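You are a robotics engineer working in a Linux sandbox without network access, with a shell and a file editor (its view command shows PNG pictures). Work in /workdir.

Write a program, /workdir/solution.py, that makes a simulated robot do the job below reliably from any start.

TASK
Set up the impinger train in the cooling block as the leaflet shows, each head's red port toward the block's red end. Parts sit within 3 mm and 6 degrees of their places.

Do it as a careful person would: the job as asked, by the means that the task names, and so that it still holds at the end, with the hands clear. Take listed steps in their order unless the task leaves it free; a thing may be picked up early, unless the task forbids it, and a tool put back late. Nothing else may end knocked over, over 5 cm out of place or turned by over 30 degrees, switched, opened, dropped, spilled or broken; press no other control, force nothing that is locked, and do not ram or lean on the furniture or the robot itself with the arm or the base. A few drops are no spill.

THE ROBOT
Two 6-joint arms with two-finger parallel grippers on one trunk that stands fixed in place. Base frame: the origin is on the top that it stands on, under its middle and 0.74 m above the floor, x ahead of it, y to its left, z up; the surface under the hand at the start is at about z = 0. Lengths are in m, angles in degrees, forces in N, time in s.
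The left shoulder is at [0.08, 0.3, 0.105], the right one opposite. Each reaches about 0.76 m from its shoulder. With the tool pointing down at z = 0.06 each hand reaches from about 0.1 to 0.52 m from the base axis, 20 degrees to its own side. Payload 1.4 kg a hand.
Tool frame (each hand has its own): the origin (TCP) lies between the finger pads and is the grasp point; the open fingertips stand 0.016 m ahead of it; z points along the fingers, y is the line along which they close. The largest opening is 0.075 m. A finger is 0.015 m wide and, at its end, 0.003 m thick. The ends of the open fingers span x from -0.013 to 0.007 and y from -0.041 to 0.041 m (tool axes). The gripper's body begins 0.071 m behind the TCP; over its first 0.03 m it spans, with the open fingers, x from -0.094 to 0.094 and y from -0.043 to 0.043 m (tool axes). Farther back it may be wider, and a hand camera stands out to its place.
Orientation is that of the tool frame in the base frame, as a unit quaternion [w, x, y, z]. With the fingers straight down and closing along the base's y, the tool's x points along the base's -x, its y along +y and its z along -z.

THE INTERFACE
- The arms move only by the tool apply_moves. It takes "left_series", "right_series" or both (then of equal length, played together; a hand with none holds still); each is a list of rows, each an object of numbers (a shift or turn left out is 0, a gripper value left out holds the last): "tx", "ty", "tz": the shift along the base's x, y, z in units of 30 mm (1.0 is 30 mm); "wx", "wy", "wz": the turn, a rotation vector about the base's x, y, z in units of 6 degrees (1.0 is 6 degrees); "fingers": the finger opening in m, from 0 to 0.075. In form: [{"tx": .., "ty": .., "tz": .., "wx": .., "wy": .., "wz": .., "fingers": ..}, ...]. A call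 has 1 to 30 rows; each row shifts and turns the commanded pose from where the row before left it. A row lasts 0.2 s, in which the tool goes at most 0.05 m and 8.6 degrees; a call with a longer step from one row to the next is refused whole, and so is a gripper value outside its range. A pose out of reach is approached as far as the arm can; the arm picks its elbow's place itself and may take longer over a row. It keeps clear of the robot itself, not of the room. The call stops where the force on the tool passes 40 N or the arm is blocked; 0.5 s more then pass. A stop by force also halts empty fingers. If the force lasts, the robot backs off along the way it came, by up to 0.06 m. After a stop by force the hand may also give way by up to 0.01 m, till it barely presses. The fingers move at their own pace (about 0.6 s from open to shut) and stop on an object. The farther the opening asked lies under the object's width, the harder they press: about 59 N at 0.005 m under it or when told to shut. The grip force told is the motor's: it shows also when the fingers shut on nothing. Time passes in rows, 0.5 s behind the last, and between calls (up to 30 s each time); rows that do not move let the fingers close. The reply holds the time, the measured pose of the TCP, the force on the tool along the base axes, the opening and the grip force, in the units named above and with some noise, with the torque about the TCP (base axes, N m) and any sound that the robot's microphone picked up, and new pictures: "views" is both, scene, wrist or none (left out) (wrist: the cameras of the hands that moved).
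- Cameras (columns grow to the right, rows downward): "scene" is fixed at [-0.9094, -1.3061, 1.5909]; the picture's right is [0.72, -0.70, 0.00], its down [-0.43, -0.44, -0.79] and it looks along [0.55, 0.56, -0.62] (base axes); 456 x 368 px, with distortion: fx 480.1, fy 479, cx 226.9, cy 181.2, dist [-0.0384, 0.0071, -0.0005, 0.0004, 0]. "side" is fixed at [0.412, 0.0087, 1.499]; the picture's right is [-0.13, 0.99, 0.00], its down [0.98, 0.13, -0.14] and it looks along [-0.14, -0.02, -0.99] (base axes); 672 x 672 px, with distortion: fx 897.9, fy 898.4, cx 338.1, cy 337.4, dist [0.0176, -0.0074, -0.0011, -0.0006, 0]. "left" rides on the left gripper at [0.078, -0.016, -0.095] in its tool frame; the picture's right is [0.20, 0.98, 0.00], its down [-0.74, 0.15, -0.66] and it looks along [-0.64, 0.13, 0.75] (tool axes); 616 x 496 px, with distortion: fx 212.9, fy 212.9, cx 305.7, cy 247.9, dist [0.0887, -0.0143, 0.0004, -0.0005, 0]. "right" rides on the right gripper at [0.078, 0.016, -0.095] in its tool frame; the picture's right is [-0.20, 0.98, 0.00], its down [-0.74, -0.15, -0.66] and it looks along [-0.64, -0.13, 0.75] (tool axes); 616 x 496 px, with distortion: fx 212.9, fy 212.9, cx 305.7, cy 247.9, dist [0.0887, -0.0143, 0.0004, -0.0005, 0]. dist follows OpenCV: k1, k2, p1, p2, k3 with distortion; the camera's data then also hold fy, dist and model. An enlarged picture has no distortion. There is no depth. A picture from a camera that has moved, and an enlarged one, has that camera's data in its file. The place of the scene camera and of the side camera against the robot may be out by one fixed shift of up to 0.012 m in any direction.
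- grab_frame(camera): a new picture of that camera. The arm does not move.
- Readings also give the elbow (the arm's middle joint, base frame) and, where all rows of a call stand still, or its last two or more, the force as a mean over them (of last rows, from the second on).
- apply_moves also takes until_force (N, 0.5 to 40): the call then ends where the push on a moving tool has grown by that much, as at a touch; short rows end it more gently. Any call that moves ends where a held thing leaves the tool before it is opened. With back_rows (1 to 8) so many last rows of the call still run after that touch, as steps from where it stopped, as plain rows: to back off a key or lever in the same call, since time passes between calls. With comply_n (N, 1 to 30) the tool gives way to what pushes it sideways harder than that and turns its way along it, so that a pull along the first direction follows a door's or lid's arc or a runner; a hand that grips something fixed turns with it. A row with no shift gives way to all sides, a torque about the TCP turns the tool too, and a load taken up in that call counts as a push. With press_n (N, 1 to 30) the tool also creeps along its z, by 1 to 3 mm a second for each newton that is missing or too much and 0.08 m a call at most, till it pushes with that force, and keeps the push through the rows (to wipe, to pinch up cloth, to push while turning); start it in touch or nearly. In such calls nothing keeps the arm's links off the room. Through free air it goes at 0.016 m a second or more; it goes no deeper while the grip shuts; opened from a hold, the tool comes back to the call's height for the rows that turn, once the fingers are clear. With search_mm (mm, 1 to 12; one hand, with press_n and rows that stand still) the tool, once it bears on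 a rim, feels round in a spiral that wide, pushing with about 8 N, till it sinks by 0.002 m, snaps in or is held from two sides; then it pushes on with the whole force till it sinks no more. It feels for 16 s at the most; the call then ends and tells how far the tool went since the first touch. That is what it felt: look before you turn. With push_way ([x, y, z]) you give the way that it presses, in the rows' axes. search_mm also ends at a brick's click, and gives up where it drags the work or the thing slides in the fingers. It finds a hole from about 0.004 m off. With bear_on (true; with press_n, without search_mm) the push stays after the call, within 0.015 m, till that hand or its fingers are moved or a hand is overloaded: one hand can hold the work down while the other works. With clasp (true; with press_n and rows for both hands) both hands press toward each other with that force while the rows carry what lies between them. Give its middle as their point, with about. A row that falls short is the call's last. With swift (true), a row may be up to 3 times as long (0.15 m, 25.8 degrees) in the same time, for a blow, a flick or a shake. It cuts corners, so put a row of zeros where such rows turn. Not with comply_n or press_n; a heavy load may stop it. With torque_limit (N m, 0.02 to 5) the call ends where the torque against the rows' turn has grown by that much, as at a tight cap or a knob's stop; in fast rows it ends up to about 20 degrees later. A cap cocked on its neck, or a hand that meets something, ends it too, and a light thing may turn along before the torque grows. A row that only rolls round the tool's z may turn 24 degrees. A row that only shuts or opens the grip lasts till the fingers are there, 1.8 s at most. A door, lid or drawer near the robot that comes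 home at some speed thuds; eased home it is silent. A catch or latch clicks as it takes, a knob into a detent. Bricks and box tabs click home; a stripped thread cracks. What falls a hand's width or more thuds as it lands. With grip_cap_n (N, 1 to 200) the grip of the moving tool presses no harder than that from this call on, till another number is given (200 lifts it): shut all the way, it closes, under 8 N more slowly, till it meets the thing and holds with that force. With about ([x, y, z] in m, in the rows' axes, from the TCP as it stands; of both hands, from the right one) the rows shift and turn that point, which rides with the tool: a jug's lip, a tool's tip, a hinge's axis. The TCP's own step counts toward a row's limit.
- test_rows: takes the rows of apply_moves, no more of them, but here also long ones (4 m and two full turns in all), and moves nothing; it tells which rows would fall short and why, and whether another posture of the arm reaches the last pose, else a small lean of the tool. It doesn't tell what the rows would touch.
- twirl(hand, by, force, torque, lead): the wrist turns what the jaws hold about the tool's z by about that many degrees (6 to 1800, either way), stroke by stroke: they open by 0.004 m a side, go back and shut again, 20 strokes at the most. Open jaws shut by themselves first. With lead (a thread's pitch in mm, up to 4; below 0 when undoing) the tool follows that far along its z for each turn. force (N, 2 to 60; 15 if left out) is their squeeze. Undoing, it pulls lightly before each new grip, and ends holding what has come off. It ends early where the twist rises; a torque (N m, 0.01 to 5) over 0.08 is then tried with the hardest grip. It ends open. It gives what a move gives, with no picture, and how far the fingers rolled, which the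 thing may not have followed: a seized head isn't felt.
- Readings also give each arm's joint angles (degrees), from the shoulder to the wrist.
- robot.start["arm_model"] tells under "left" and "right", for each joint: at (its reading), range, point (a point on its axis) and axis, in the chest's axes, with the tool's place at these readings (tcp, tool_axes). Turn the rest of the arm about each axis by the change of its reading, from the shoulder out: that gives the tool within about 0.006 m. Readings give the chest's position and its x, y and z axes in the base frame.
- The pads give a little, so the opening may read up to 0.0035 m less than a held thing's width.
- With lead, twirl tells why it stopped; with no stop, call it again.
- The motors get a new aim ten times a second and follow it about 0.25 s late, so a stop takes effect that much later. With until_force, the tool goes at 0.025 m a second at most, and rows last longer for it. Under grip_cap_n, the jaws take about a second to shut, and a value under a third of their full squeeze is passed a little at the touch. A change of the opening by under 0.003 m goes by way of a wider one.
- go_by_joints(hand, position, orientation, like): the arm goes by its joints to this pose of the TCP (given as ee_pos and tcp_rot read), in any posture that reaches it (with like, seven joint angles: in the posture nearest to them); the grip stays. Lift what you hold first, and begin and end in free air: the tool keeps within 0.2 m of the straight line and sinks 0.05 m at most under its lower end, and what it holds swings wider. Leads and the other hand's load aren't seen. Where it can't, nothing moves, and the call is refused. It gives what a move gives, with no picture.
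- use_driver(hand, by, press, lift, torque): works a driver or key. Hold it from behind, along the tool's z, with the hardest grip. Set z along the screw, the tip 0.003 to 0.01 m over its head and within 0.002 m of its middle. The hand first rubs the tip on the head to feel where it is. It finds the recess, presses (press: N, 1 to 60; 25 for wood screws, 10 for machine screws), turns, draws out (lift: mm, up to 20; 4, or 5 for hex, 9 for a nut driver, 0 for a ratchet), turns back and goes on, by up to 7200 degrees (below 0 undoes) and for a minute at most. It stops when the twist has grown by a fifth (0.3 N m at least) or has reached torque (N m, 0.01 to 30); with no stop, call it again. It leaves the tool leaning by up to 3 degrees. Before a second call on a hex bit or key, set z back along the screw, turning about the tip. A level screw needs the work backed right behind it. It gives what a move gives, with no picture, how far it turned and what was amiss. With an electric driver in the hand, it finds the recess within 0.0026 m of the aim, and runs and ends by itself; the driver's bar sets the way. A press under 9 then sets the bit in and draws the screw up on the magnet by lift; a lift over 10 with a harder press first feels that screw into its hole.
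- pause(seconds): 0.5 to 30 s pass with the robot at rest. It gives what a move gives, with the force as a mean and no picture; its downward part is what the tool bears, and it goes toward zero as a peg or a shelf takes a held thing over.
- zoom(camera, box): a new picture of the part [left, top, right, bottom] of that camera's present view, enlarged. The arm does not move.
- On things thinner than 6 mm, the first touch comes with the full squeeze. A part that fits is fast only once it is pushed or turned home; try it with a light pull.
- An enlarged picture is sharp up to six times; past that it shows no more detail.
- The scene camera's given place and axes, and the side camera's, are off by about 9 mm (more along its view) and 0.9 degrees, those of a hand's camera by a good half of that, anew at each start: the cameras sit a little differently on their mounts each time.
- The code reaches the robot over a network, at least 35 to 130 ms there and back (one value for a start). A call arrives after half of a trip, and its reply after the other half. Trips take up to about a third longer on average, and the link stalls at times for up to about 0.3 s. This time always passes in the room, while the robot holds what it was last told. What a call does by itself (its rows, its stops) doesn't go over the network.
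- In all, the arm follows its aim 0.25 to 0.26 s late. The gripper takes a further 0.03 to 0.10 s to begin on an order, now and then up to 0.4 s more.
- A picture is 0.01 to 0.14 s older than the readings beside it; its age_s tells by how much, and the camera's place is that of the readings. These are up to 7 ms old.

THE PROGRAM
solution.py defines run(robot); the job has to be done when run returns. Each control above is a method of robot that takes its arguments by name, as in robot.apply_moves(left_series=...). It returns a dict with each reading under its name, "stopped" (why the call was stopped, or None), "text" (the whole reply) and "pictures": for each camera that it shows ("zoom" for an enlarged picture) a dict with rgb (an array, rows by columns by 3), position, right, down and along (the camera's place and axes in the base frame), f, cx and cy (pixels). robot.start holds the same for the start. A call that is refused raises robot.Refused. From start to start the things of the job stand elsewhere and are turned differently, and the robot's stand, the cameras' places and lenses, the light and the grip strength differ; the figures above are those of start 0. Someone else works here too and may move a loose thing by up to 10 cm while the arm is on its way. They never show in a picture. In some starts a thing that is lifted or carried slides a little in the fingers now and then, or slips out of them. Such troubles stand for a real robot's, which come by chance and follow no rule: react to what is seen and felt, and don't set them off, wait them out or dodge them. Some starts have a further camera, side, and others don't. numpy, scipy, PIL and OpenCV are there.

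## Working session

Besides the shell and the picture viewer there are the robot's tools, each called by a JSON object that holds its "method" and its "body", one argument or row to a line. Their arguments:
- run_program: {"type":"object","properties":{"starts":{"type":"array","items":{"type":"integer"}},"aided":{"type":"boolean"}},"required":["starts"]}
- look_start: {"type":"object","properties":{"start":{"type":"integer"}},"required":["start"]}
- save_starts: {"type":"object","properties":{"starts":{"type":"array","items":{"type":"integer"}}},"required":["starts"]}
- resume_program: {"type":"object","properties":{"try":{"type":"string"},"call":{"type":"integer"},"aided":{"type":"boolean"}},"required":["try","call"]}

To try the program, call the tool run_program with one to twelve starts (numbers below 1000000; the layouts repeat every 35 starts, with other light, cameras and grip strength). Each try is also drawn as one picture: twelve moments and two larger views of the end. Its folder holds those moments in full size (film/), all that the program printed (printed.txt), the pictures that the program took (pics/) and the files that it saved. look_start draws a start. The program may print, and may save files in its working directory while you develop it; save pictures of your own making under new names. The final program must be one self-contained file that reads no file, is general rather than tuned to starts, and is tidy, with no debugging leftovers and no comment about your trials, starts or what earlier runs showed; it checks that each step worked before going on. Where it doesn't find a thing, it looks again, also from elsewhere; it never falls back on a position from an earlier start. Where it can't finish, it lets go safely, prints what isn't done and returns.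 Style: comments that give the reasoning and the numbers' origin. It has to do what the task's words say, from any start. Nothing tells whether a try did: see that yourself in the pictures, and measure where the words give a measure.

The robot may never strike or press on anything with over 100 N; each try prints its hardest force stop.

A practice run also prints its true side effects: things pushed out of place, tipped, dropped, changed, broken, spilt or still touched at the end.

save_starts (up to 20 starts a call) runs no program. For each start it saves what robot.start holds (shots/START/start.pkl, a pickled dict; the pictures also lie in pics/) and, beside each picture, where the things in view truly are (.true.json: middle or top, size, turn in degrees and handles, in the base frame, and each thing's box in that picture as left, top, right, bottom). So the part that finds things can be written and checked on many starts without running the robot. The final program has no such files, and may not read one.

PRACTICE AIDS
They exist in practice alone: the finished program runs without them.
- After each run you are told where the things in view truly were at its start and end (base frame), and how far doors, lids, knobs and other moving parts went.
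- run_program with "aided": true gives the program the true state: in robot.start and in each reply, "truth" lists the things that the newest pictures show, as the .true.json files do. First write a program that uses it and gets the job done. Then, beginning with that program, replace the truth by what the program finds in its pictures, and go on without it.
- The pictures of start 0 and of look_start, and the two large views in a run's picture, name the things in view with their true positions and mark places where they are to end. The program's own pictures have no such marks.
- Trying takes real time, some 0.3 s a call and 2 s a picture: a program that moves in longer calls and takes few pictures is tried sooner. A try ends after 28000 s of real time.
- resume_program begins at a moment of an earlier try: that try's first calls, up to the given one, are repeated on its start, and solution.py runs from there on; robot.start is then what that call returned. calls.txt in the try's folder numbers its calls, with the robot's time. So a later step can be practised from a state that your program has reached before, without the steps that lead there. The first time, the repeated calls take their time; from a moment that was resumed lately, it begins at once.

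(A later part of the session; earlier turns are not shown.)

```bash
cd /workdir; cat src/10_geom.py src/20_shape.py src/30_things.py src/35_body.py
```

```text
import collections
import contextlib
import functools
import itertools

import cv2
import numpy as np
from scipy.optimize import least_squares
from scipy.sparse.csgraph import dijkstra
from scipy.spatial.distance import cdist
from scipy.spatial.transform import Rotation

MM = 0.001
DEG = np.pi / 180
EX, EY, EZ = np.eye(3)


# ---------------------------------------------------------------------------
# Poses (4 x 4 matrices)
# ---------------------------------------------------------------------------

def norm(v):
    return np.sqrt(np.sum(np.square(v), axis=-1))


def unit(v):
    v = np.asarray(v, float)
    return v / np.maximum(norm(v), 1e-12)[..., None]


def rot(vector):
    """Rotation matrix of a rotation vector."""
    return cv2.Rodrigues(np.asarray(vector, float))[0]


def rotvec(matrix):
    return Rotation.from_matrix(matrix).as_rotvec()


def axis_rot(axis, angle):
    """Rotations about base axis 0, 1 or 2, for one angle or an array of them."""
    angle = np.asarray(angle, float)
    i, j = (axis + 1) % 3, (axis + 2) % 3
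    m = np.zeros(angle.shape + (3, 3))
    m[..., axis, axis] = 1
    m[..., i, i] = m[..., j, j] = np.cos(angle)
    m[..., j, i] = np.sin(angle)
    m[..., i, j] = -m[..., j, i]
    return m


def pose(rotation=np.eye(3), position=(0, 0, 0)):
    rotation, position = np.asarray(rotation, float), np.asarray(position, float)
    t = np.zeros(np.broadcast_shapes(rotation.shape[:-2], position.shape[:-1]) + (4, 4))
    t[..., :3, :3], t[..., :3, 3], t[..., 3, 3] = rotation, position, 1
    return t


def inverse(t):
    back = np.swapaxes(t[..., :3, :3], -1, -2)
    return pose(back, -(back @ t[..., :3, 3:])[..., 0])


def apply(t, points):
    return np.asarray(points, float) @ t[:3, :3].T + t[:3, 3]


def shifted(t, by):
    return pose(t[..., :3, :3], t[..., :3, 3] + by)


def nudged(t, step):
    """Pose after a shift (first three) and a turn about its own origin (last three), in outer axes."""
    return pose(rot(step[3:]) @ t[:3, :3], t[:3, 3] + step[:3])


def gap(a, b):
    """The step that nudged() needs to get from pose a to pose b."""
    return np.r_[b[:3, 3] - a[:3, 3], rotvec(b[:3, :3] @ a[:3, :3].T)]


def differ(a, b, shift, turn):
    step = gap(a, b)
    return norm(step[:3]) > shift or norm(step[3:]) > turn


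def angle_between(a, b):
    return np.arccos(np.clip(np.sum(unit(a) * unit(b), axis=-1), -1, 1))


def wrap(angle):
    return (angle + np.pi) % (2 * np.pi) - np.pi


def ramp(x, zero, one):
    return np.clip((x - zero) / (one - zero), 0, 1)


# ---------------------------------------------------------------------------
# Arm kinematics
# ---------------------------------------------------------------------------

BACK_OFF = 40 * MM  # this far back, the fingertips are clear of any part


class Chain:
    """One arm in closed form. The link lengths are those of robot.start["arm_model"].

    Joints, counted alike for both arms: yaw, shoulder, elbow, wrist pitch,
    wrist swing (0 in the arm's plane) and roll.
    """
    SHOULDER_OUT, UPPER, FORE, FORE_UP, WRIST = 0.02, 0.264, 0.245, 0.06, 0.074
    HAND = np.array([0.044, 0, 0.1663])  # from the crossing of the last two axes to the TCP, tool axes
    DOWN = np.diag([-1.0, 1, -1])

    def __init__(self, side, start):
        model = start["arm_model"][side]
        self.foot = np.r_[model["point"][0][:2], round(start["chest position"][2], 3)]
        self.base = pose()  # a correction that holds round one posture only
        self.sign = np.array([-1, 1, 1, 1, 1, 1] if side == "left" else [1, 1, 1, 1, -1, -1])
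        ends = np.array([self.from_reading(r) for r in np.transpose(model["range"])])
        self.low, self.high = ends.min(0), ends.max(0)

    def from_reading(self, degrees):
        return (np.array(degrees)[[0, 1, 3, 4, 5, 6]] - [0, 0, 0, 0, 90, 0]) * self.sign * DEG

    def links(self, q):
        """Frames of the six links, each with its origin on its joint, and of the tool: (..., 7, 4, 4)."""
        q = np.asarray(q, float)
        r1 = axis_rot(2, q[..., 0])
        r2 = r1 @ axis_rot(1, q[..., 1])
        r3 = r2 @ axis_rot(1, q[..., 2] - np.pi / 2)
        r4 = r3 @ axis_rot(1, q[..., 3] - np.pi / 2)
        r5 = r4 @ axis_rot(0, q[..., 4])
        r6 = r5 @ axis_rot(2, q[..., 5])
        tool = r6 @ self.DOWN
        p2 = self.foot + r1[..., 0] * self.SHOULDER_OUT
        p3 = p2 + r2[..., 2] * self.UPPER
        p4 = p3 + r3 @ np.array([self.FORE, 0, self.FORE_UP])
        p5 = p4 - r4[..., 2] * self.WRIST
        return self.base @ pose(np.stack([r1, r2, r3, r4, r5, r6, tool], -3),
                                np.stack([self.foot + 0 * p2, p2, p3, p4, p5, p5, p5 + tool @ self.HAND], -2))

    def tool(self, q):
        return self.links(q)[..., 6, :, :]

    def solve(self, tool):
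        """Joints for tool poses, and how far (rad) the tightest joint is from its end; below 0 is out of reach."""
        tool = inverse(self.base) @ tool
        r, p = tool[..., :3, :3], tool[..., :3, 3]
        wrist = p - r @ self.HAND - self.foot
        yaw = np.arctan2(wrist[..., 1], wrist[..., 0])
        m = axis_rot(2, -yaw) @ r @ self.DOWN
        swing = -np.arcsin(np.clip(m[..., 1, 2], -1, 1))
        pitch = np.arctan2(m[..., 0, 2], m[..., 2, 2])
        roll = np.arctan2(m[..., 1, 0], m[..., 1, 1])
        out = norm(wrist[..., :2]) - self.SHOULDER_OUT + self.WRIST * np.sin(pitch)
        up = wrist[..., 2] + self.WRIST * np.cos(pitch)
        fore = np.hypot(self.FORE, self.FORE_UP)
        cosine = (out ** 2 + up ** 2 - self.UPPER ** 2 - fore ** 2) / (2 * self.UPPER * fore)
        bend = np.arccos(np.clip(cosine, -1, 1))
        shoulder = np.arctan2(out, up) - np.arctan2(fore * np.sin(bend), self.UPPER + fore * np.cos(bend))
        elbow = bend + np.arctan2(self.FORE_UP, self.FORE)
        q = np.stack([yaw, shoulder, elbow, wrap(pitch + np.pi - shoulder - elbow), swing, roll], -1)
        room = np.minimum(q - self.low, self.high - q).min(-1)
        # A stretched elbow, a wrist over the yaw axis and a wrist swung square to the arm are singular.
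        room = np.minimum(room, bend - 15 * DEG - np.maximum(cosine - 1, 0))
        room = np.minimum(room, (norm(wrist[..., :2]) - 0.07) * 5)
        return q, np.minimum(room, 76 * DEG - np.abs(swing))

    def moved(self, tool, way):
        """The tool shifted (x, y, z of a way). Where the wrist would meet its end or the elbow
        would straighten, it leans outward as it goes, by at most the way's fourth number."""
        tool = shifted(tool, way[..., :3])
        q = self.solve(tool)[0]
        lean = np.clip(np.maximum(q[..., 3] - self.high[3] + 12 * DEG, (48 * DEG - q[..., 2]) / 3), 0, way[..., 3])
        yaw = axis_rot(2, q[..., 0])
        return pose(yaw @ axis_rot(1, -lean) @ np.swapaxes(yaw, -1, -2) @ tool[..., :3, :3], tool[..., :3, 3])

    def backed(self, tool, by=BACK_OFF):
        return self.moved(tool, (np.array([0, 0, 0, 10 * DEG / BACK_OFF]) - tool[..., 2]) * by)

    def way_back(self, tool):
        return np.array([self.backed(tool, share * BACK_OFF) for share in (0, 0.45, 1)])


# ---------------------------------------------------------------------------
# Shapes: boxes and cones serve for seeing, for hiding and for keeping clear
# ---------------------------------------------------------------------------

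ANY, WHITE, PALE, DARK, SLATE, RED, BLUE, GREEN, YELLOW, ORANGE, PINK, SKY = range(12)


def frame_along(z):
    """Some rotation whose third axis is z."""
    z = unit(z)
    x = unit(np.cross(EY if abs(z[1]) < 0.9 else EX, z))
    return np.c_[x, np.cross(z, x), z]


class Shape:
    """A rigid thing. It is described in mm and kept in m.

    An edge point is a row: place, tangent, the normals of its two faces, the
    way out of the coloured side, and that side's colour.
    """

    def __init__(self, spacing=1.5):
        self.spacing, self.rounded = spacing * MM, 0
        self.boxes, self.cones, self.edges, self.outlines, self.paint = [], [], [], [], []

    def steps(self, length, least=1):
        count = max(least, int(np.ceil(length / self.spacing - 0.01)))
        return (np.arange(count)[:, None] + 0.5) / count

    def add_edges(self, *columns, colour):
        rows = np.concatenate(np.broadcast_arrays(*columns), axis=1)
        self.edges.append(np.c_[rows, np.full(len(rows), colour)])

    def line(self, a, b, face_a, face_b, out, colour):
        self.add_edges(a + (b - a) * self.steps(norm(b - a)), unit(b - a), face_a, face_b, out, colour=colour)

    def box(self, middle, size, colour=None, turn=np.eye(3), rounded=0):
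        """A box; with a colour, its edges are looked for. Rounded edges show a little farther in."""
        middle, half = np.multiply(middle, MM), np.multiply(size, MM / 2)
        self.boxes.append((pose(turn, middle), half))
        if colour is None:
            return self
        self.rounded = max(self.rounded, 0.3 * rounded * MM)
        inner = half - 0.3 * rounded * MM
        for k, s, t in itertools.product(range(3), (-1, 1), (-1, 1)):
            i, j = (k + 1) % 3, (k + 2) % 3
            a, b = turn[:, i] * s, turn[:, j] * t
            centre, reach = middle + a * inner[i] + b * inner[j], turn[:, k] * (half[k] - rounded * MM)
            self.line(centre - reach, centre + reach, a, b, a + b, colour)
        return self

    def cone(self, a, b, radius_a, radius_b, colour=None):
        """A cut cone from a to b; with a colour, its two outlines are looked for."""
        a, b = np.multiply(a, MM), np.multiply(b, MM)
        length, radius, widening = norm(b - a), radius_a * MM, (radius_b - radius_a) * MM
        self.cones.append((pose(frame_along(b - a), a), np.array([length, radius, widening / length])))
        if colour is not None:
            t = self.steps(length)
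            self.outlines.append(np.c_[a + (b - a) * t, unit(b - a) + 0 * t, radius + widening * t,
                                       widening / length + 0 * t, colour + 0 * t])
        return self

    def turned(self, low, high, radius_low, radius_high, colour, rims=""):
        """A cone about the z axis, with a sharp rim at its "low" and/or "high" end."""
        self.cone(EZ * low, EZ * high, radius_low, radius_high, colour)
        slope = (radius_high - radius_low) / (high - low)
        if "low" in rims:
            self.ring(EZ * low, radius_low, colour, face=-EZ, slope=slope)
        if "high" in rims:
            self.ring(EZ * high, radius_high, colour, slope=slope)
        return self

    def ring(self, middle, radius, colour, face=EZ, slope=None, inside=True):
        """A circle round the z direction: drawn on a face, round a wall (no face), or a rim between both."""
        t = 2 * np.pi * self.steps(2 * np.pi * radius * MM, 8)
        out, along = np.cos(t) * EX + np.sin(t) * EY, np.cos(t) * EY - np.sin(t) * EX
        side = 1 if inside else -1
        if face is None:
            faces = out, out, EZ * side
        elif slope is None:
            faces = face, face, out * side
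        else:
            wall = unit(out - EZ * slope)
            faces = face, wall, face + wall
        self.add_edges(np.multiply(middle, MM) + out * radius * MM, along, *faces, colour=colour)
        return self

    def stripe(self, middle, half_a, half_b, colour):
        """A painted rectangle that faces the way of half_a x half_b."""
        middle, a, b = np.multiply([middle, half_a, half_b], MM)
        face = unit(np.cross(a, b))
        for out, reach in ((a, b), (-a, b), (b, a), (-b, a)):
            self.line(middle + out - reach, middle + out + reach, face, face, unit(out), colour)
        return self.dabs((middle + np.linspace(-0.7, 0.7, 4)[:, None] * a) / MM, colour, face)

    def dabs(self, places, colour, face=(0, 0, 0), skin=0):
        """Places that must show this colour from the side of their face, or from any side without one.

        With a skin, the colour is on a wall of that radius round the z axis.
        """
        self.paint += [np.r_[np.multiply(place, MM), face, skin * MM, colour] for place in places]
        return self

    def painted(self, eye):
        """The dabs for an eye (or many eyes) in the shape's frame: place, colour, facing."""
        sight = unit(eye[..., None, :] - self.paint[:, :3])
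        facing = np.sum(sight * self.paint[:, 3:6], -1) >= 0.25 * norm(self.paint[:, 3:6])
        return self.paint[:, :3] + unit(sight * [1, 1, 0]) * self.paint[:, 6:7], self.paint[:, 7].astype(int), facing

    def done(self):
        self.edges = np.concatenate(self.edges) if self.edges else np.zeros((0, 16))
        self.outlines = np.concatenate(self.outlines) if self.outlines else np.zeros((0, 9))
        self.paint = np.reshape(self.paint, (-1, 8))
        self.box_frames = inverse(np.reshape([b[0] for b in self.boxes], (-1, 4, 4)))
        self.box_halves = np.reshape([b[1] for b in self.boxes], (-1, 1, 3))
        self.cone_frames = inverse(np.reshape([c[0] for c in self.cones], (-1, 4, 4)))
        self.cone_sizes = np.reshape([c[1] for c in self.cones], (-1, 3)).T[..., None]
        self.corners = self.hull_points()
        self.low, self.high = self.corners.min(0), self.corners.max(0)
        self.middle = (self.low + self.high) / 2
        self.radius = norm(self.corners - self.middle).max()
        return self

    def balls(self):
        """The shape as something that is carried: its corners some millimetres apart, and balls along its rods."""
        apart = np.triu(cdist(self.corners, self.corners) < 2.5 * MM, 1)
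        keep = np.ones(len(apart), bool)
        for k in range(len(apart)):
            keep &= ~(apart[k] & keep[k])
        rods = [np.r_[apply(frame, EZ * z), r] for frame, (length, r, _) in self.cones
                for z in np.arange(r, length - r, max(r, 5 * MM))]
        return np.r_[np.c_[self.corners[keep], np.zeros(keep.sum())], np.reshape(rods, (-1, 4))]

    def hull_points(self):
        signs = np.array(list(itertools.product((-1, 1), repeat=3)))
        t = np.arange(12)[:, None] * np.pi / 6
        circle = np.cos(t) * EX + np.sin(t) * EY
        return np.concatenate([apply(frame, signs * half) for frame, half in self.boxes]
                              + [apply(frame, np.r_[circle * r, circle * (r + slope * length) + EZ * length])
                                 for frame, (length, r, slope) in self.cones])

    def contour(self, eye, every=1):
        """Edge points for an eye (or many eyes) in the shape's frame: place, tangent, way out, colour, facing."""
        eye = eye[..., None, :]
        e, o = self.edges[::every], self.outlines[::every]
        sight = unit(eye - e[:, :3])
        facing = np.maximum(np.sum(sight * e[:, 6:9], -1), np.sum(sight * e[:, 9:12], -1)) > 0.12
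        parts = [np.broadcast_arrays(e[:, :3], e[:, 3:6], e[:, 12:15], sight)[:3] + (facing,)]
        centre, axis, radius, slope = o[:, :3], o[:, 3:6], o[:, 6:7], o[:, 7:8]
        height = np.sum((eye - centre) * axis, -1, keepdims=True)
< truncated lines 338-458 >
...0, 0, 10], [330, 44, 20], DARK)
    return shape.dabs([[x, y, 20] for y in (-12, 12) for x in (75, -75, 0, 155, -155)], DARK)


def leaflet_shape():
    """An A3 board that leans back by 28 degrees on its prop. Origin in the middle of its foot."""
    lean = axis_rot(1, 28 * DEG)
    shape = Shape(6).box(lean @ [2, 0, 148.5] + [0, 0, 3], [4, 420, 297], WHITE, lean)
    shape.box([125, 0, 45], [136, 340, 90]).box([40, 0, 18], [36, 340, 36])
    return shape.dabs([lean @ [0, y, z] for z in (30, 150, 280) for y in (100, -100, 195, -195)], WHITE)


def bottle_shape(colour):
    """Origin in the middle of its bottom."""
    shape = Shape(2).turned(0, 42, 15.8, 16, ANY, "low").turned(42, 94, 16.1, 16.1, ANY)
    shape.turned(94, BOTTLE_TALL, 16, 16, ANY, "high").ring(EZ * (BOTTLE_TALL - 0.25), 12.9, ANY)
    shape.ring(EZ * 42, 16.1, colour, None, inside=False).ring(EZ * 94, 16.1, colour, None)
    return shape.dabs([EZ * z for z in (68, 56, 80, 48, 87)], colour, skin=16.2)


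def head_shape():
    """Origin in the middle of its top face, x toward the red port."""
    shape = Shape().box([0, 0, -8.5], [42, 21, 17], PALE).turned(-HEAD_SEAT, -17, 18, 18, PALE, "low high")
    shape.turned(-28.3, -HEAD_SEAT, 12.6, 12.6, PALE).turned(-32, -28.3, 10.5, 12.6, PALE, "low")
    shape.turned(-98.5, -32, 2.9, 2.9, PALE).turned(-107, -98.5, 1.1, 2.9, PALE, "low")
    shape.dabs([EZ * z for z in (-70, -24, -95, -45, -82, -57)], WHITE).dabs([EY * 8, -EY * 8], WHITE, EZ)
    for x, colour in ((PORT, PINK), (-PORT, SKY)):
        shape.ring([x, 0, 0], 9.5, colour).ring([x, 0, 0], 5.85, colour, inside=False)
        shape.dabs([[x + 7.7 * np.cos(a), 7.7 * np.sin(a), 0] for a in np.arange(6) * np.pi / 3], colour, EZ)
        for side in (1, -1):
            shape.stripe([x, side * 10.5, -12.6], [-side * 8, 0, 0], [0, 0, 0.5], colour)
    return shape


def bridge_shape():
    """Origin between the ends of its legs."""
    shape = Shape(1).box([0, 0, 40], [24, 13, 13], GREEN, rounded=1)
    bend = np.linspace(0, np.pi / 2, 5)
    for side in (1, -1):
        run = [[side * LEG, 0, 1.5]] + [[side * (LEG - 11 + 11 * np.cos(a)), 0, 29 + 11 * np.sin(a)] for a in bend]
        shape.cone([side * LEG, 0, 0], run[0], 3, 4, ANY).ring([side * LEG, 0, 0], 3, ANY, -EZ, 0.67)
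        for a, b in zip(run, run[1:]):
            shape.cone(a, b, 4, 4, ANY)
    return shape.dabs([[x, 0, 40] for x in (0, -8, 8)], GREEN)


def spigot(colour):
    """The end that goes into a port; it meets the port's floor half a millimetre before its shoulder would bear."""
    return Shape(1).turned(0, 1.5, 3, 4, colour, "low").turned(1.5, 12.5, 4, 4, colour)


def nozzle_shape():
    shape = spigot(RED).turned(12.5, 28, 7.5, 7.5, RED, "low").turned(28, 42, 7.5, 11, RED, "high")
    return shape.dabs([EZ * z for z in (24, 33, 15, 7)], RED)


def nipple_shape():
    shape = spigot(SKY).turned(12.5, 25, 7.95, 7.95, SKY, "low").turned(25, 26, 7.95, 7, SKY, "high")
    shape.turned(26, 31.5, 4.1, 2.9, SKY).turned(31.5, 36.5, 4, 2.9, SKY).turned(36.5, 41.5, 4, 2.9, SKY, "high")
    return shape.dabs([EZ * z for z in (19, 27, 13, 7, 35)], BLUE)


def turns(step, upto=360):
    return axis_rot(2, np.arange(0, upto, step) * DEG)


def attitudes(step, tilts=(0,), rolls=(0,), upto=360):
    """Rotations: rolled about the own axis, tipped over by a tilt, and turned on the bench in steps (degrees)."""
    return np.concatenate([turns(step, upto) @ axis_rot(0, tilt * DEG) @ axis_rot(2, roll * DEG)
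                           for tilt in tilts for roll in rolls])


def finger_back(z):
    """A finger is a wedge: its front is straight at x = 6.5 mm, and this is its back."""
    return np.interp(z, [-52, -46, -36, -20, 0, 16], [-94, -70, -53, -37, -19, -5.5])


FINGER_FACE = np.array([[x, 0, z] for z in np.arange(17.5, -50, -2) for x in np.arange(8, finger_back(z) - 3, -2)]) * MM


def grips(centre, closing, width, leans, depths, cost=0.0):
    """Grips that close along one line of a part: (tool pose in the part's frame, width, cost) each.

    The tool leans round that line; at lean 0 it points down the part. A depth
    is how far (mm) ahead of the TCP, toward the fingertips, the line lies.
    """
    closing = unit(closing)
    ahead = -EZ if abs(closing[2]) < 0.5 else EY
    upright = np.c_[np.cross(closing, ahead), closing, ahead]
    return [(pose(upright @ axis_rot(1, -lean * DEG), np.multiply(centre, MM)) @ pose(position=-EZ * depth * MM),
             width * MM, cost + (depth / 10) ** 2) for lean in leans for depth in depths]


class Kind:
    """One sort of thing: its shape, the turns that leave it the same, how it may rest and how it may be held."""

    def __init__(self, name, shape, alike, rests, holds=(), steady=(), fine=6, crisp=0.65, twins=(),
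                 patch_widths=(1, 1), least_opening=0):
        self.name, self.shape, self.alike = name, shape.done(), pose(alike)
        self.rests, self.steady = self.on_bench(rests), self.on_bench(steady)
        holds = [hold for hold in holds if self.pads_bear(*hold[:2])]
        self.grips, self.widths, self.grip_costs = (np.array([hold[k] for hold in holds]) for k in range(3))
        if holds:  # a camera that looks along a held part cannot tell how it leans
            self.grip_costs += 1.5 * ramp(norm(unit(self.grips[:, :3] @ [0.078, 0, -0.095, 1] - self.shape.middle)[:, :2]), 0.45, 0.15)
        self.least_opening = least_opening * MM
        self.fine = fine * MM  # the step in which pictures are searched for it
        self.crisp = crisp  # the share of its edges that a picture usually shows
        self.colour, self.patch_widths = int(self.shape.paint[0, 7]), patch_widths
        self.twins = [pose(), *twins]  # poses that are easily taken for each other

    def openings(self, widths, play):
        return np.maximum(widths + 2 * play, self.least_opening)

    def pads_bear(self, tool, width):
        """Whether nothing wider than the place of the grip comes between the fingers, or within 1.5 mm of that."""
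        aside = EY * (width / 2 + 0.6 * MM)
        return self.shape.distance(apply(tool, np.r_[FINGER_FACE + aside, FINGER_FACE - aside])).min() > 0

    def on_bench(self, groups):
        rotations = np.concatenate([np.zeros((0, 3, 3)), *groups])
        return pose(rotations, -(rotations @ self.shape.corners.T)[:, 2].min(1)[:, None] * EZ)


class Step:
    """One step of the leaflet. The train is the block followed by the parts that are set up so far."""

    def __init__(self, kind, mouths, sunk, enters, clears):
        self.kind = kind
        self.mouths = [(k, np.multiply(place, MM)) for k, place in mouths]  # which member of the train, and where on it
        self.sunk = sunk * MM  # how far the seated part's origin is under the mouth
        self.enters, self.clears = enters * MM, clears * MM  # heights over the seat where the close fit begins, and where it is out

    def hosts(self, train):
        return [train[k] for k, _ in self.mouths]

    def openings(self, train):
        return np.array([apply(train[k].pose, place) for k, place in self.mouths])

    def seat(self, train):
        """The part's pose when seated: upright like the block, and along it or along its two mouths."""
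        mouths, axes = self.openings(train), train[0].pose[:3, :3]
        along = (mouths[0] - mouths[-1]) @ axes + 1e-9 * EX
        return pose(axes @ axis_rot(2, np.arctan2(along[1], along[0])), mouths.mean(0) - axes[:, 2] * self.sunk)


def end_for_end(middle):
    return pose(axis_rot(0, np.pi), EZ * 2 * middle * MM)


ROUND, TWOFOLD, ONE_WAY = turns(15), turns(180), turns(360)
LEANS, ALL_ROUND = range(-90, 91, 15), range(-180, 180, 15)

BLOCK = Kind("cooling block", block_shape(), ONE_WAY, [turns(3)], fine=5, twins=pose(TWOFOLD[1:]))
STAND = Kind("head stand", stand_shape(), TWOFOLD, [turns(3, 180)])
RACK = Kind("fittings rack", rack_shape(), TWOFOLD, [turns(2.5, 180)])
LEAFLET = Kind("leaflet", leaflet_shape(), ONE_WAY, [axis_rot(2, np.arange(-45, 46, 3) * DEG)], fine=10)
BLUE_BOTTLE, YELLOW_BOTTLE, ORANGE_BOTTLE = BOTTLES = [
    Kind(name + " bottle", bottle_shape(colour), ROUND, [attitudes(360), attitudes(8, [90])],
         grips([0, 0, 90], EY, 32, LEANS, [2, 7]), [attitudes(360)], fine=2, crisp=0.75, twins=[end_for_end(67.5)])
    for name, colour in (("blue", BLUE), ("yellow", YELLOW), ("orange", ORANGE))]
# A head lies on its flange, alone or with its tip or its top edge down, or it leans on something.
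HEAD = Kind("head", head_shape(), ONE_WAY,
            [attitudes(8, [77, 90, 104, 117, 132], [-30, 0, 30, 90]), attitudes(15, [180], upto=180)],
            [hold for side in (1, -1) for hold in grips([0, 0, -8.5], EX * side, 42, ALL_ROUND, [4, 9])
             + grips([0, 0, -6], EY * side, 21, LEANS, [9], 0.3) + grips([0, 0, -19], EY * side, 36, ALL_ROUND, [8], 0.8)
             + grips([0, 0, -16], EZ * side, 32, ALL_ROUND, [20.5], -0.5)]
            + [hold for turn in ROUND for hold in grips([0, 0, -29.5], turn[0], 25.2, [90, 105, 120, -90, -105, -120], [10], 1.5)]
            + [hold for turn in ROUND for z, depth in ((-43, 9), (-54, 10), (-66, 10), (-79, 11), (-92, 12))
               for hold in grips([0, 0, z], turn[0], 6, [*range(-150, -29, 15), *range(30, 151, 15)], [depth], -z / 60 - 0.3)],
            [attitudes(30, [90], [0, 180])], fine=2.5, crisp=0.83, twins=pose(turns(30)[1:]), patch_widths=(10 * MM, 45 * MM))
BRIDGE = Kind("bridge", bridge_shape(), TWOFOLD, [attitudes(8, [0, 180], upto=180), attitudes(8, [20, 86])],
              grips([0, 0, 40], EY, 13, LEANS, [4, 9, 13]) + grips([0, 0, 24], EX, 2 * LEG + 8, LEANS, [12, 14.5], 1)
              + [hold for side in (1, -1) for hold in grips([0, 0, 40], EZ * side, 13, range(-30, 31, 15), [11.5], 1)],
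              [attitudes(30, upto=180), attitudes(30, [86])], fine=1.8, crisp=0.62)
# A fitting that has rolled against a wall leaves room for the fingers only at its ends.
BY_THE_ENDS = [hold for side in (1, -1) for hold in grips([0, 0, 21], EZ * side, 42, [0], [9, 11.5], 1.5)]
NOZZLE = Kind("nozzle", nozzle_shape(), ROUND, [attitudes(360, [0, 180]), attitudes(10, [82])],
              grips([0, 0, 19], EY, 15, ALL_ROUND, [8, 11, 13]) + grips([0, 0, 41.5], EY, 22, ALL_ROUND, [6, 10], 0.8) + BY_THE_ENDS,
              [attitudes(360), attitudes(30, [82])], fine=1.5, crisp=0.71)
# Fingers that leave the nipple's barb have to open wider than its collar, or that may wedge between them.
NIPPLE = Kind("nipple", nipple_shape(), ROUND, [attitudes(360), attitudes(10, [90])],
              grips([0, 0, 19], EY, 16, ALL_ROUND, [7, 10, 13]) + BY_THE_ENDS
              + grips([0, 0, 35], EY, 7.8, LEANS, [12], -0.3) + grips([0, 0, 36.5], EY, 7.8, [-75, -60, -45, 45, 60, 75], [12], -0.2),
              [attitudes(360), attitudes(30, [90])], fine=1.5, twins=[end_for_end(19)], least_opening=20)
# The leaflet's steps in their order: bottles from the red end, heads, bridges, inlet and outlet.
STEPS = ([Step(kind, [(0, [x, 0, 40])], 40 - WELL_FLOOR, 34, 34) for kind, x in zip([BLUE_BOTTLE, *BOTTLES], WELLS)]
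         + [Step(HEAD, [(k, [0, 0, BOTTLE_TALL])], -HEAD_SEAT, 11, 86) for k in (1, 2, 3, 4)]
         + [Step(BRIDGE, [(k, [-PORT, 0, 0]), (k + 1, [PORT, 0, 0])], *[PORT_DEEP] * 3) for k in (5, 6, 7)]
         + [Step(NOZZLE, [(5, [PORT, 0, 0])], *[PORT_DEEP] * 3), Step(NIPPLE, [(8, [-PORT, 0, 0])], *[PORT_DEEP] * 3)])
PARTS = [step.kind for step in STEPS]


# ---------------------------------------------------------------------------
# The robot's own bulk, as balls (x, y, z, radius). Sizes (mm) are measured from pictures of it.
# ---------------------------------------------------------------------------

WIDE_OPEN = 75 * MM


def beads(a, b, radius, count):
    return np.c_[np.linspace(a, b, count), np.full(count, radius)] * MM


def finger_balls():
    """The finger on the tool's +y side when shut, with its carrier."""
    rows = []
    for z in (14.5, 12, 9, 5.5, 1.5, -3, -8.5, -15, -24, -36, -52, -72):
        half = np.interp(z, [-55, -45, -13, 0, 16], [25, 21.7, 8, 5.5, 2.8]) / 2
        rows.append(beads([6.5 - half, half, z], [finger_back(z) + half, half, z], half * 1.08, 5))
    return np.concatenate(rows)


def finger_outline():
    """What a hand's camera sees of its open fingers."""
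    shape = Shape(1).box([0, 0, 0], [0.01] * 3)
    corners = np.array([[-50.7, 2.15, -36], [-18.7, 0, 0], [-5.05, 0, 16], [6, 0, 16],
                        [6, 2.8, 16], [6.3, 5.45, 0], [6.6, 7.95, -13], [6.6, 21.7, -45]]) * MM + EY * WIDE_OPEN / 2
    for side in (1, -1):
        run = corners * [1, side, 1]
        for a, b, out in zip(run, run[1:], [-EY * side] * 3 + [EZ] + [EY * side] * 3):
            shape.line(a, b, EX, EX, out, DARK)
    return shape.dabs([[0, 0, 0]], DARK)


FINGER = finger_balls()
FINGERS = Kind("fingers", finger_outline(), ONE_WAY, [])
PALM = np.concatenate([beads([-83, y, -75], [-4, y, -75], 15, 5) for y in (-34, -11, 11, 34)]
                      + [beads([-82, 0, -97], [-82, 0, -97], 17, 1), beads([-44, 0, -105], [-44, 0, -166], 33, 3),
                         beads([-5, 0, -120], [62, 0, -117], 14, 4)])
CAMERA_CASE = beads([89, -18, -107], [89, 18, -107], 19, 2)  # of the left hand, of the right hand
LINKS = [beads([0, 0, -80], [12, 0, 0], 50, 3),
         np.r_[beads([0, 0, 45], [0, 0, 215], 42, 5), beads([0, 0, 264], [0, 0, 264], 55, 1)],
         np.r_[beads([40, 0, 45], [40, 0, 45], 55, 1), beads([90, 0, 60], [245, 0, 60], 42, 5)],
         beads([35, 0, -30], [40, 0, -74], 42, 2)]
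MAST = Kind("mast", Shape().turned(0, 50, 48, 48, None).turned(50, 100, 40, 34, None)
            .cone([0, 0, 70], [-330, 0, 620], 22, 22).cone([-330, 0, 620], [-330, 0, 900], 25, 25)
            .cone([-330, 0, 900], [-170, 0, 930], 30, 45).dabs([[0, 0, 0]], DARK), ONE_WAY, [])
FOOT_PLATE = Kind("foot plate", Shape().box([0, 0, 2.5], [76, 200, 5]).dabs([[0, 0, 0]], DARK), ONE_WAY, [])
# The robot refuses to bring a hand into this space round its feet and its mast (mapped with test_rows).
OWN_SPACE = Body(Kind("own space", Shape().box([60, 300, 30], [92, 216, 76]).box([60, -300, 30], [92, 216, 76])
                      .box([0, 0, 33], [110, 110, 66]).cone([0, 0, 79], [-330, 0, 850], 42, 66)
                      .dabs([[0, 0, 0]], ANY), ONE_WAY, []), pose())


def jaw_balls(opening):
    """Both fingers at one opening or at many."""
    one = FINGER + np.asarray(opening)[..., None, None] * [0, 0.5, 0, 0]
    return np.concatenate([one, one * [1, -1, 1, 1]], -2)


def about_pads(rotation):
    """A turn, in tool axes, about the place where the pads hold most parts."""
    return pose(rotation, (EZ - rotation @ EZ) * 10 * MM)


def placed(frames, balls):
    """Balls carried into one frame or many."""
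    centres = balls[..., :3] @ np.swapaxes(frames[..., :3, :3], -1, -2) + frames[..., None, :3, 3]
    return np.concatenate([centres, np.broadcast_to(balls[..., 3:], centres.shape[:-1] + (1,))], -1)
```

```bash
cd /workdir; sed -n '145,240p' src/20_shape.py; sed -n 1,45p src/30_things.py; cat src/40_fit.py
```

```text
    def contour(self, eye, every=1):
        """Edge points for an eye (or many eyes) in the shape's frame: place, tangent, way out, colour, facing."""
        eye = eye[..., None, :]
        e, o = self.edges[::every], self.outlines[::every]
        sight = unit(eye - e[:, :3])
        facing = np.maximum(np.sum(sight * e[:, 6:9], -1), np.sum(sight * e[:, 9:12], -1)) > 0.12
        parts = [np.broadcast_arrays(e[:, :3], e[:, 3:6], e[:, 12:15], sight)[:3] + (facing,)]
        centre, axis, radius, slope = o[:, :3], o[:, 3:6], o[:, 6:7], o[:, 7:8]
        height = np.sum((eye - centre) * axis, -1, keepdims=True)
        across = eye - centre - height * axis
        cosine = (radius + slope * height) / np.maximum(norm(across), 1e-9)[..., None]
        across, sine = unit(across), np.sqrt(np.maximum(1 - cosine ** 2, 0))
        sideways = np.cross(axis, across) * sine
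        for out in (across * cosine + sideways, across * cosine - sideways):
            parts.append((centre + radius * out, axis + slope * out, out, sine[..., 0] > 0.3))
        place, tangent, out = (np.concatenate([p[k] for p in parts], -2) for k in range(3))
        colour = np.r_[e[:, 15], o[:, 8], o[:, 8]].astype(int)
        return place, tangent, out, colour, np.concatenate([p[3] for p in parts], -1)

    @staticmethod
    def into(frames, points):
        return points @ np.swapaxes(frames[:, :3, :3], 1, 2) + frames[:, None, :3, 3]

    def hides(self, eye, points, grow):
        """Which sight lines from the points to the eye pass through the shape, grown by so much."""
        hidden = np.zeros(len(points), bool)
        if self.boxes:
            p = self.into(self.box_frames, points)
            d = self.into(self.box_frames, eye[None]) - p + 1e-12
            a, b = (-self.box_halves - grow - p) / d, (self.box_halves + grow - p) / d
            hidden |= (np.maximum(np.minimum(a, b).max(-1), 0) < np.minimum(np.maximum(a, b).min(-1), 1)).any(0)
        if self.cones:
            p = self.into(self.cone_frames, points)
            d = self.into(self.cone_frames, eye[None]) - p + 1e-12
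            length, radius, slope = self.cone_sizes
            a, b = (-grow - p[..., 2]) / d[..., 2], (length + grow - p[..., 2]) / d[..., 2]
            first, last = np.maximum(np.minimum(a, b), 0), np.minimum(np.maximum(a, b), 1)
            r, dr = radius + grow + slope * p[..., 2], slope * d[..., 2]
            square = d[..., 0] ** 2 + d[..., 1] ** 2 - dr ** 2 + 1e-18
            linear = p[..., 0] * d[..., 0] + p[..., 1] * d[..., 1] - r * dr
            constant = p[..., 0] ** 2 + p[..., 1] ** 2 - r ** 2
            t = np.stack([first, last, np.clip(-linear / square, first, last)])
            hidden |= ((((square * t + 2 * linear) * t).min(0) + constant < 0) & (first < last)).any(0)
        return hidden

    def distance(self, points):
        """Distance of points from the surface, below 0 inside."""
        found = []
        if self.boxes:
            over = np.abs(self.into(self.box_frames, points)) - self.box_halves
            found.append(norm(np.maximum(over, 0)) + np.minimum(over.max(-1), 0))
        if self.cones:
            p = self.into(self.cone_frames, points)
            length, radius, slope = self.cone_sizes
            a = np.hypot(p[..., 0], p[..., 1]) - radius - slope * np.clip(p[..., 2], 0, length)
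            b = np.abs(p[..., 2] - length / 2) - length / 2
            found.append(np.hypot(np.maximum(a, 0), np.maximum(b, 0)) + np.minimum(np.maximum(a, b), 0))
        return np.concatenate(found).min(0)


class Body:
    """A thing of some kind at a place."""

    def __init__(self, kind, place):
        self.kind, self.shape, self.pose = kind, kind.shape, place

    @property
    def middle(self):
        return apply(self.pose, self.shape.middle)

    @property
    def corners(self):
        return apply(self.pose, self.shape.corners)

    def at(self, place):
        return Body(self.kind, place)

    def distance(self, points):
        return self.shape.distance(apply(inverse(self.pose), points))


def hidden(eye, points, bodies, grow):
    """Which points are hidden from the eye by any of the bodies."""
    result = np.zeros(len(points), bool)
    if not len(points):
        return result
    sight = points - eye
    length = norm(sight)
    for body in bodies:
        to_middle = body.middle - eye
        along = np.clip(sight @ to_middle / length, 0, length)
        near = ~result & (norm(to_middle - sight * (along / length)[:, None]) < body.shape.radius + abs(grow))
        if near.any():
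            back = inverse(body.pose)
            result[near] = body.shape.hides(apply(back, eye), apply(back, points[near]), grow)
    return result


# ---------------------------------------------------------------------------
# The kit. Sizes (mm) are measured from enlarged pictures of its parts.
# ---------------------------------------------------------------------------

WELLS = (105, 35, -35, -105)  # along the block, from its red end
WELL_FLOOR, BOTTLE_TALL = 6, 105
HEAD_SEAT = 21  # from a head's top face to the underside of its flange
PORT, PORT_DEEP = 10.5, 12  # a port's distance from the head's axis, and its depth
LEG = 35 - PORT  # a bridge reaches from one head's port to the next one's


def block_shape():
    """Origin under its middle, x toward the red end."""
    shape = Shape(3).box([0, 0, 20], [300, 60, 40], ANY).box([0, 0, 3], [344, 24, 6])
    for x in WELLS:
        shape.ring([x, 0, 40], 17.8, ANY)
    shape.dabs([[140, 0, 40]], RED).dabs([[-140, 0, 40]], BLUE)
    return shape.stripe([140, 0, 40], [0, 26, 0], [-6, 0, 0], RED).stripe([-140, 0, 40], [0, 26, 0], [-6, 0, 0], BLUE)


def stand_shape():
    shape = Shape(4).box([0, 0, 3], [240, 72, 6], SLATE).box([0, 0, 94], [240, 46, 4], SLATE)
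    for x in (-118, 118):
        shape.box([x, 0, 49], [4, 46, 86], SLATE)
    for x in (-87, -29, 29, 87):
        shape.ring([x, 0, 96], 13, SLATE, inside=False)
    return shape.dabs([[x, y, 96] for y in (0, -16, 16) for x in (58, -58, 0, 110, -110)], SLATE)


def rack_shape():
    """The dark bar with holes for the small fittings."""
    shape = Shape(4).box([0, 0, 10], [330, 44, 20], DARK)
    return shape.dabs([[x, y, 20] for y in (-12, 12) for x in (75, -75, 0, 155, -155)], DARK)


def leaflet_shape():
    """An A3 board that leans back by 28 degrees on its prop. Origin in the middle of its foot."""
    lean = axis_rot(1, 28 * DEG)
    shape = Shape(6).box(lean @ [2, 0, 148.5] + [0, 0, 3], [4, 420, 297], WHITE, lean)
    shape.box([125, 0, 45], [136, 340, 90]).box([40, 0, 18], [36, 340, 36])
    return shape.dabs([lean @ [0, y, z] for z in (30, 150, 280) for y in (100, -100, 195, -195)], WHITE)




# ---------------------------------------------------------------------------
# Pictures, and fitting shapes to their edges
# ---------------------------------------------------------------------------

def colour_table():
    """How well each colour of a balanced picture (64 levels a channel) suits each named colour."""
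    levels = (np.arange(64, dtype=np.float32) + 0.5) / 64
    cube = np.stack(np.meshgrid(levels, levels, levels, indexing="ij"), -1).reshape(-1, 1, 3)
    hue, vivid, bright = cv2.cvtColor(cube, cv2.COLOR_RGB2HSV)[:, 0].T

    def tint(middle, sure, never, pale, full):
        off = np.abs((hue - middle + 180) % 360 - 180)
        return ramp(off, never, sure) * ramp(vivid, pale, full) * ramp(vivid * bright, 0.04, 0.09)

    # The bench is at hue 34 and a saturation of up to 0.5, so yellow and orange have to be more vivid than that.
    table = np.ones((12, len(hue)), np.float32)
    table[RED] = tint(358, 10, 19, 0.2, 0.36)
    table[BLUE] = tint(222, 18, 35, 0.24, 0.42)
    table[GREEN] = tint(130, 25, 50, 0.14, 0.3)
    table[YELLOW] = tint(47, 7, 13, 0.52, 0.68)
    table[ORANGE] = tint(24, 6, 12, 0.58, 0.72)
    table[PINK], table[SKY] = tint(355, 12, 20, 0.12, 0.22), tint(222, 18, 35, 0.16, 0.28)  # red and blue under a glare
    table[WHITE] = ramp(vivid, 0.32, 0.18) * ramp(bright, 0.26, 0.42)
    table[PALE] = ramp(vivid, 0.46, 0.32) * ramp(bright, 0.16, 0.26)  # white in the shade, lit by the bench
    table[DARK] = ramp(vivid * bright, 0.13, 0.07) * ramp(bright, 0.68, 0.5)
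    table[SLATE] = ramp(np.abs(hue - 212), 60, 30) * ramp(vivid, 0.03, 0.09) * ramp(vivid, 0.55, 0.42)
    return table


COLOUR_TABLE = colour_table()


def colour_index(rgb):
    level = (rgb.astype(np.uint8) >> 2).astype(np.int32)
    return level[..., 0] << 12 | level[..., 1] << 6 | level[..., 2]


def screened(points, balls):
    """Which points lie behind any of the balls; both are given in a camera's frame."""
    if not len(points):
        return np.zeros(0, bool)
    balls = balls[balls[:, 2] > 1.2 * balls[:, 3]]
    rays, far = unit(points), norm(balls[:, :3])
    seen_within = np.arcsin(np.minimum((balls[:, 3] + 0.8 * MM) / far, 1))
    middle = rays.mean(0)
    near = angle_between(balls[:, :3], middle) < angle_between(rays, middle).max() + seen_within
    behind = norm(points)[:, None] > (far - balls[:, 3])[near]
    return (behind & (rays @ unit(balls[near, :3]).T > np.cos(seen_within[near]))).any(1)


class View:
    """A picture without distortion, its camera's pose, and the parts of the robot that may be in its way."""

    def __init__(self, rgb, f, centre, place, robot=np.zeros((0, 4))):
        self.levels = [rgb]
        self.f, self.centre, self.pose = f, np.array(centre, float), place
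        self.screens = placed(inverse(place), robot)
        self.size = np.array(rgb.shape[1::-1])

    @property
    def eye(self):
        return self.pose[:3, 3]

    def level(self, k):
        """The picture halved k times."""
        while len(self.levels) <= k:
            self.levels.append(cv2.pyrDown(self.levels[-1]))
        return self.levels[k]

    def project(self, points):
        local = (points - self.eye) @ self.pose[:3, :3]
        return local[..., :2] / np.maximum(local[..., 2:], 1e-6) * self.f + self.centre

    def rays(self, pixels):
        flat = (np.asarray(pixels, float) - self.centre) / self.f
        return unit(np.concatenate([flat, np.ones_like(flat[..., :1])], -1) @ self.pose[:3, :3].T)

    def scale(self, point):
        """Pixels to the metre at that point."""
        return self.f / max((point - self.eye) @ self.pose[:3, 2], 0.02)

    def holds(self, pixels, border=2):
        return ((pixels > border) & (pixels < self.size - 1 - border)).all(-1)

    def blocked(self, points, bodies=()):
        """Which points the robot (kept in the camera's frame) or the bodies hide."""
        return screened(apply(inverse(self.pose), points), self.screens) | hidden(self.eye, points, bodies, -0.3 * MM)


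class Edges:
    """Edges of a picture that may belong to the visible edge points of a body: up to three for each point."""

    def __init__(self, body, view, others, reach):
        self.body, self.view = body, view
        self.scale = view.scale(body.middle)
        reach = max(reach * self.scale, 3.0)
        self.pixel = 2 ** int(np.clip(np.ceil(np.log2(reach / 12)), 0, 3))
        eye = apply(inverse(body.pose), view.eye)
        every = max(1, int(2.5 * self.pixel / (body.shape.spacing * self.scale)))
        place, tangent, out, colour, keep = body.shape.contour(eye, every)
        keep[keep] = ~body.shape.hides(eye, place[keep], -0.3 * MM - body.shape.rounded)
        self.possible = keep.sum()
        points = apply(body.pose, place)
        keep &= view.holds(view.project(points), 3 * self.pixel)
        keep[keep] = ~view.blocked(points[keep], [other for other in others if other is not body])
        if body.kind in (NOZZLE, NIPPLE):  # close to a port, their outline cannot be told from its ring of the same colour
            keep[keep] = ~hidden(view.eye, points[keep], [other for other in others if other.kind is HEAD], 3 * MM)
        self.points, self.colour, self.count = place[keep], colour[keep], int(keep.sum())
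        if not self.count:
            return
        self.pixels = view.project(points[keep])
        along = unit(view.project(apply(body.pose, self.points + 1e-4 * tangent[keep])) - self.pixels)
        outward = view.project(apply(body.pose, self.points + 1e-4 * out[keep])) - self.pixels
        self.normal = along[:, ::-1] * [1, -1]
        self.normal *= np.where(np.sum(self.normal * outward, 1) < 0, -1, 1)[:, None]
        self.search(along, int(np.ceil(reach / self.pixel)) + 3)

    def search(self, along, half):
        image = self.view.level(int(np.log2(self.pixel)))
        line = self.pixels[:, None] / self.pixel + self.normal[:, None] * np.arange(-half, half + 1)[:, None]
        profile = np.mean([cv2.remap(image, (line + along[:, None] * side).astype(np.float32), None,
                                     cv2.INTER_LINEAR, borderMode=cv2.BORDER_REPLICATE)
                           for side in (-1.2, 0, 1.2)], axis=0, dtype=np.float32)
        change = profile[:, 2:] - profile[:, :-2]
        grey = change.mean(-1)
        # A change of hue counts double: shadows and highlights change the brightness alone.
        slope = np.sqrt(grey ** 2 + 4 * np.mean((change - grey[..., None]) ** 2, -1))
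        before, peak, after = slope[:, :-2], slope[:, 1:-1], slope[:, 2:]
        suits = COLOUR_TABLE[self.colour[:, None], colour_index(profile)]
        inner, outer = np.maximum(suits[:, :-4], suits[:, 1:-3]), suits[:, 4:]
        # A glossy side mirrors the bench along its outline, and shows its own colour only a millimetre farther in.
        deeper = np.arange(inner.shape[1]) - max(round(0.9 * MM * self.scale / self.pixel) - 2, 0)
        inner = np.maximum(inner, 0.8 * suits.take(deeper, 1, mode="clip"))
        strength = peak ** 2 / (peak ** 2 + 10 ** 2) * (peak >= before) * (peak > after) * (0.08 + 0.92 * inner)
        strength *= np.where(self.colour[:, None] >= RED, 1 - 0.6 * outer, 1)
        exact = np.arange(2 - half, half - 1) + 0.5 * (before - after) / np.minimum(before - 2 * peak + after, -1e-6)
        best = np.argsort(-strength, axis=1)[:, :3]
        self.strength = np.take_along_axis(strength, best, 1)
        self.offset = np.clip(np.take_along_axis(exact, best, 1), -half, half) * self.pixel

    def misses(self):
        """How far (pixels) each candidate lies outside its edge point, at the poses as they are now."""
        moved = self.view.project(apply(self.body.pose, self.points)) - self.pixels
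        return self.offset - np.sum(moved * self.normal, 1)[:, None]

    def pulls(self, blur):
        """Each point's miss and weight, with candidates weighed by their nearness; and the width used."""
        width = max(blur * self.scale, 0.7 * self.pixel)
        misses = self.misses()
        weight = self.strength * np.exp(-0.5 * (misses / width) ** 2)
        total = weight.sum(1) + 1e-9
        return (weight * misses).sum(1) / total, total / (total + 0.15), width

    def agreement(self, blur=0.4 * MM):
        """For each point, from 0 to 1, how clearly the picture has an edge there."""
        width = max(blur * self.scale, 0.9 * self.pixel)
        return (self.strength * np.exp(-0.5 * (self.misses() / width) ** 2)).max(1)

    def slopes(self):
        """The points, and how their pixels move along the normals as they shift."""
        points = apply(self.body.pose, self.points)
        local = (points - self.view.eye) @ self.view.pose[:3, :3]
        inward = -np.sum(self.normal * local[:, :2], 1) / local[:, 2]
        return points, np.c_[self.normal, inward] * (self.view.f / local[:, 2:]) @ self.view.pose[:3, :3].T


def doubt(shift, turn):
    """Information matrix of a pose that is known to so many mm and degrees (one number or three for each)."""
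    return np.diag(1 / np.r_[np.ones(3) * shift * MM, np.ones(3) * turn * DEG] ** 2)


def fit(bodies, views, free, others=(), reach=4 * MM):
    """Move the free bodies and views till the bodies' edges lie on the pictures' edges.

    free maps each of them to the information that ties it to its present pose.
    Returns the last Edges and, for each free one, its covariance.
    """
    slot = {node: slice(6 * k, 6 * k + 6) for k, node in enumerate(free)}
    anchor = {node: node.pose for node in free}
    scene = list(bodies) + [other for other in others if other not in bodies]
    reaches = [reach / 2.2 ** k for k in range(8) if reach / 2.2 ** k > 1.2 * MM] + [0.9 * MM]
    for reach in reaches:
        found = [Edges(body, view, scene, reach) for body in bodies for view in views]
        found = [edges for edges in found if edges.count > 5]
        for blur in reach * np.array([0.5, 0.4, 0.3, 0.22, 0.16]):
            matrix, pull = np.zeros((6 * len(free),) * 2), np.zeros(6 * len(free))
            for node, information in free.items():
                matrix[slot[node], slot[node]] = information
                pull[slot[node]] = information @ gap(node.pose, anchor[node])
            for edges in found:
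                miss, weight, width = edges.pulls(blur)
                points, slope = edges.slopes()
                rows = np.zeros((edges.count, len(pull)))
                for node, sign in ((edges.body, 1), (edges.view, -1)):
                    if node in slot:
                        rows[:, slot[node]] = sign * np.c_[slope, np.cross(points - node.pose[:3, 3], slope)]
                # Neighbouring points err alike, so each counts as if it were twice as unsure as the width.
                weighed = rows.T * (weight / (2 * width) ** 2)
                matrix += weighed @ rows
                pull += weighed @ miss
            step = np.linalg.solve(matrix, pull)
            for node in free:
                node.pose = nudged(node.pose, step[slot[node]])
    spread = np.linalg.inv(matrix)
    return found, {node: spread[slot[node], slot[node]] for node in free}


def support(found, body):
    """The share of the body's visible edge points that have an edge, and how much of it the best view shows."""
    own = [edges for edges in found if edges.body is body]
    if not own:
        return 0.0, 0.0
    return (float(np.concatenate([edges.agreement() for edges in own]).mean()),
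            max(edges.count / edges.possible for edges in own))
```

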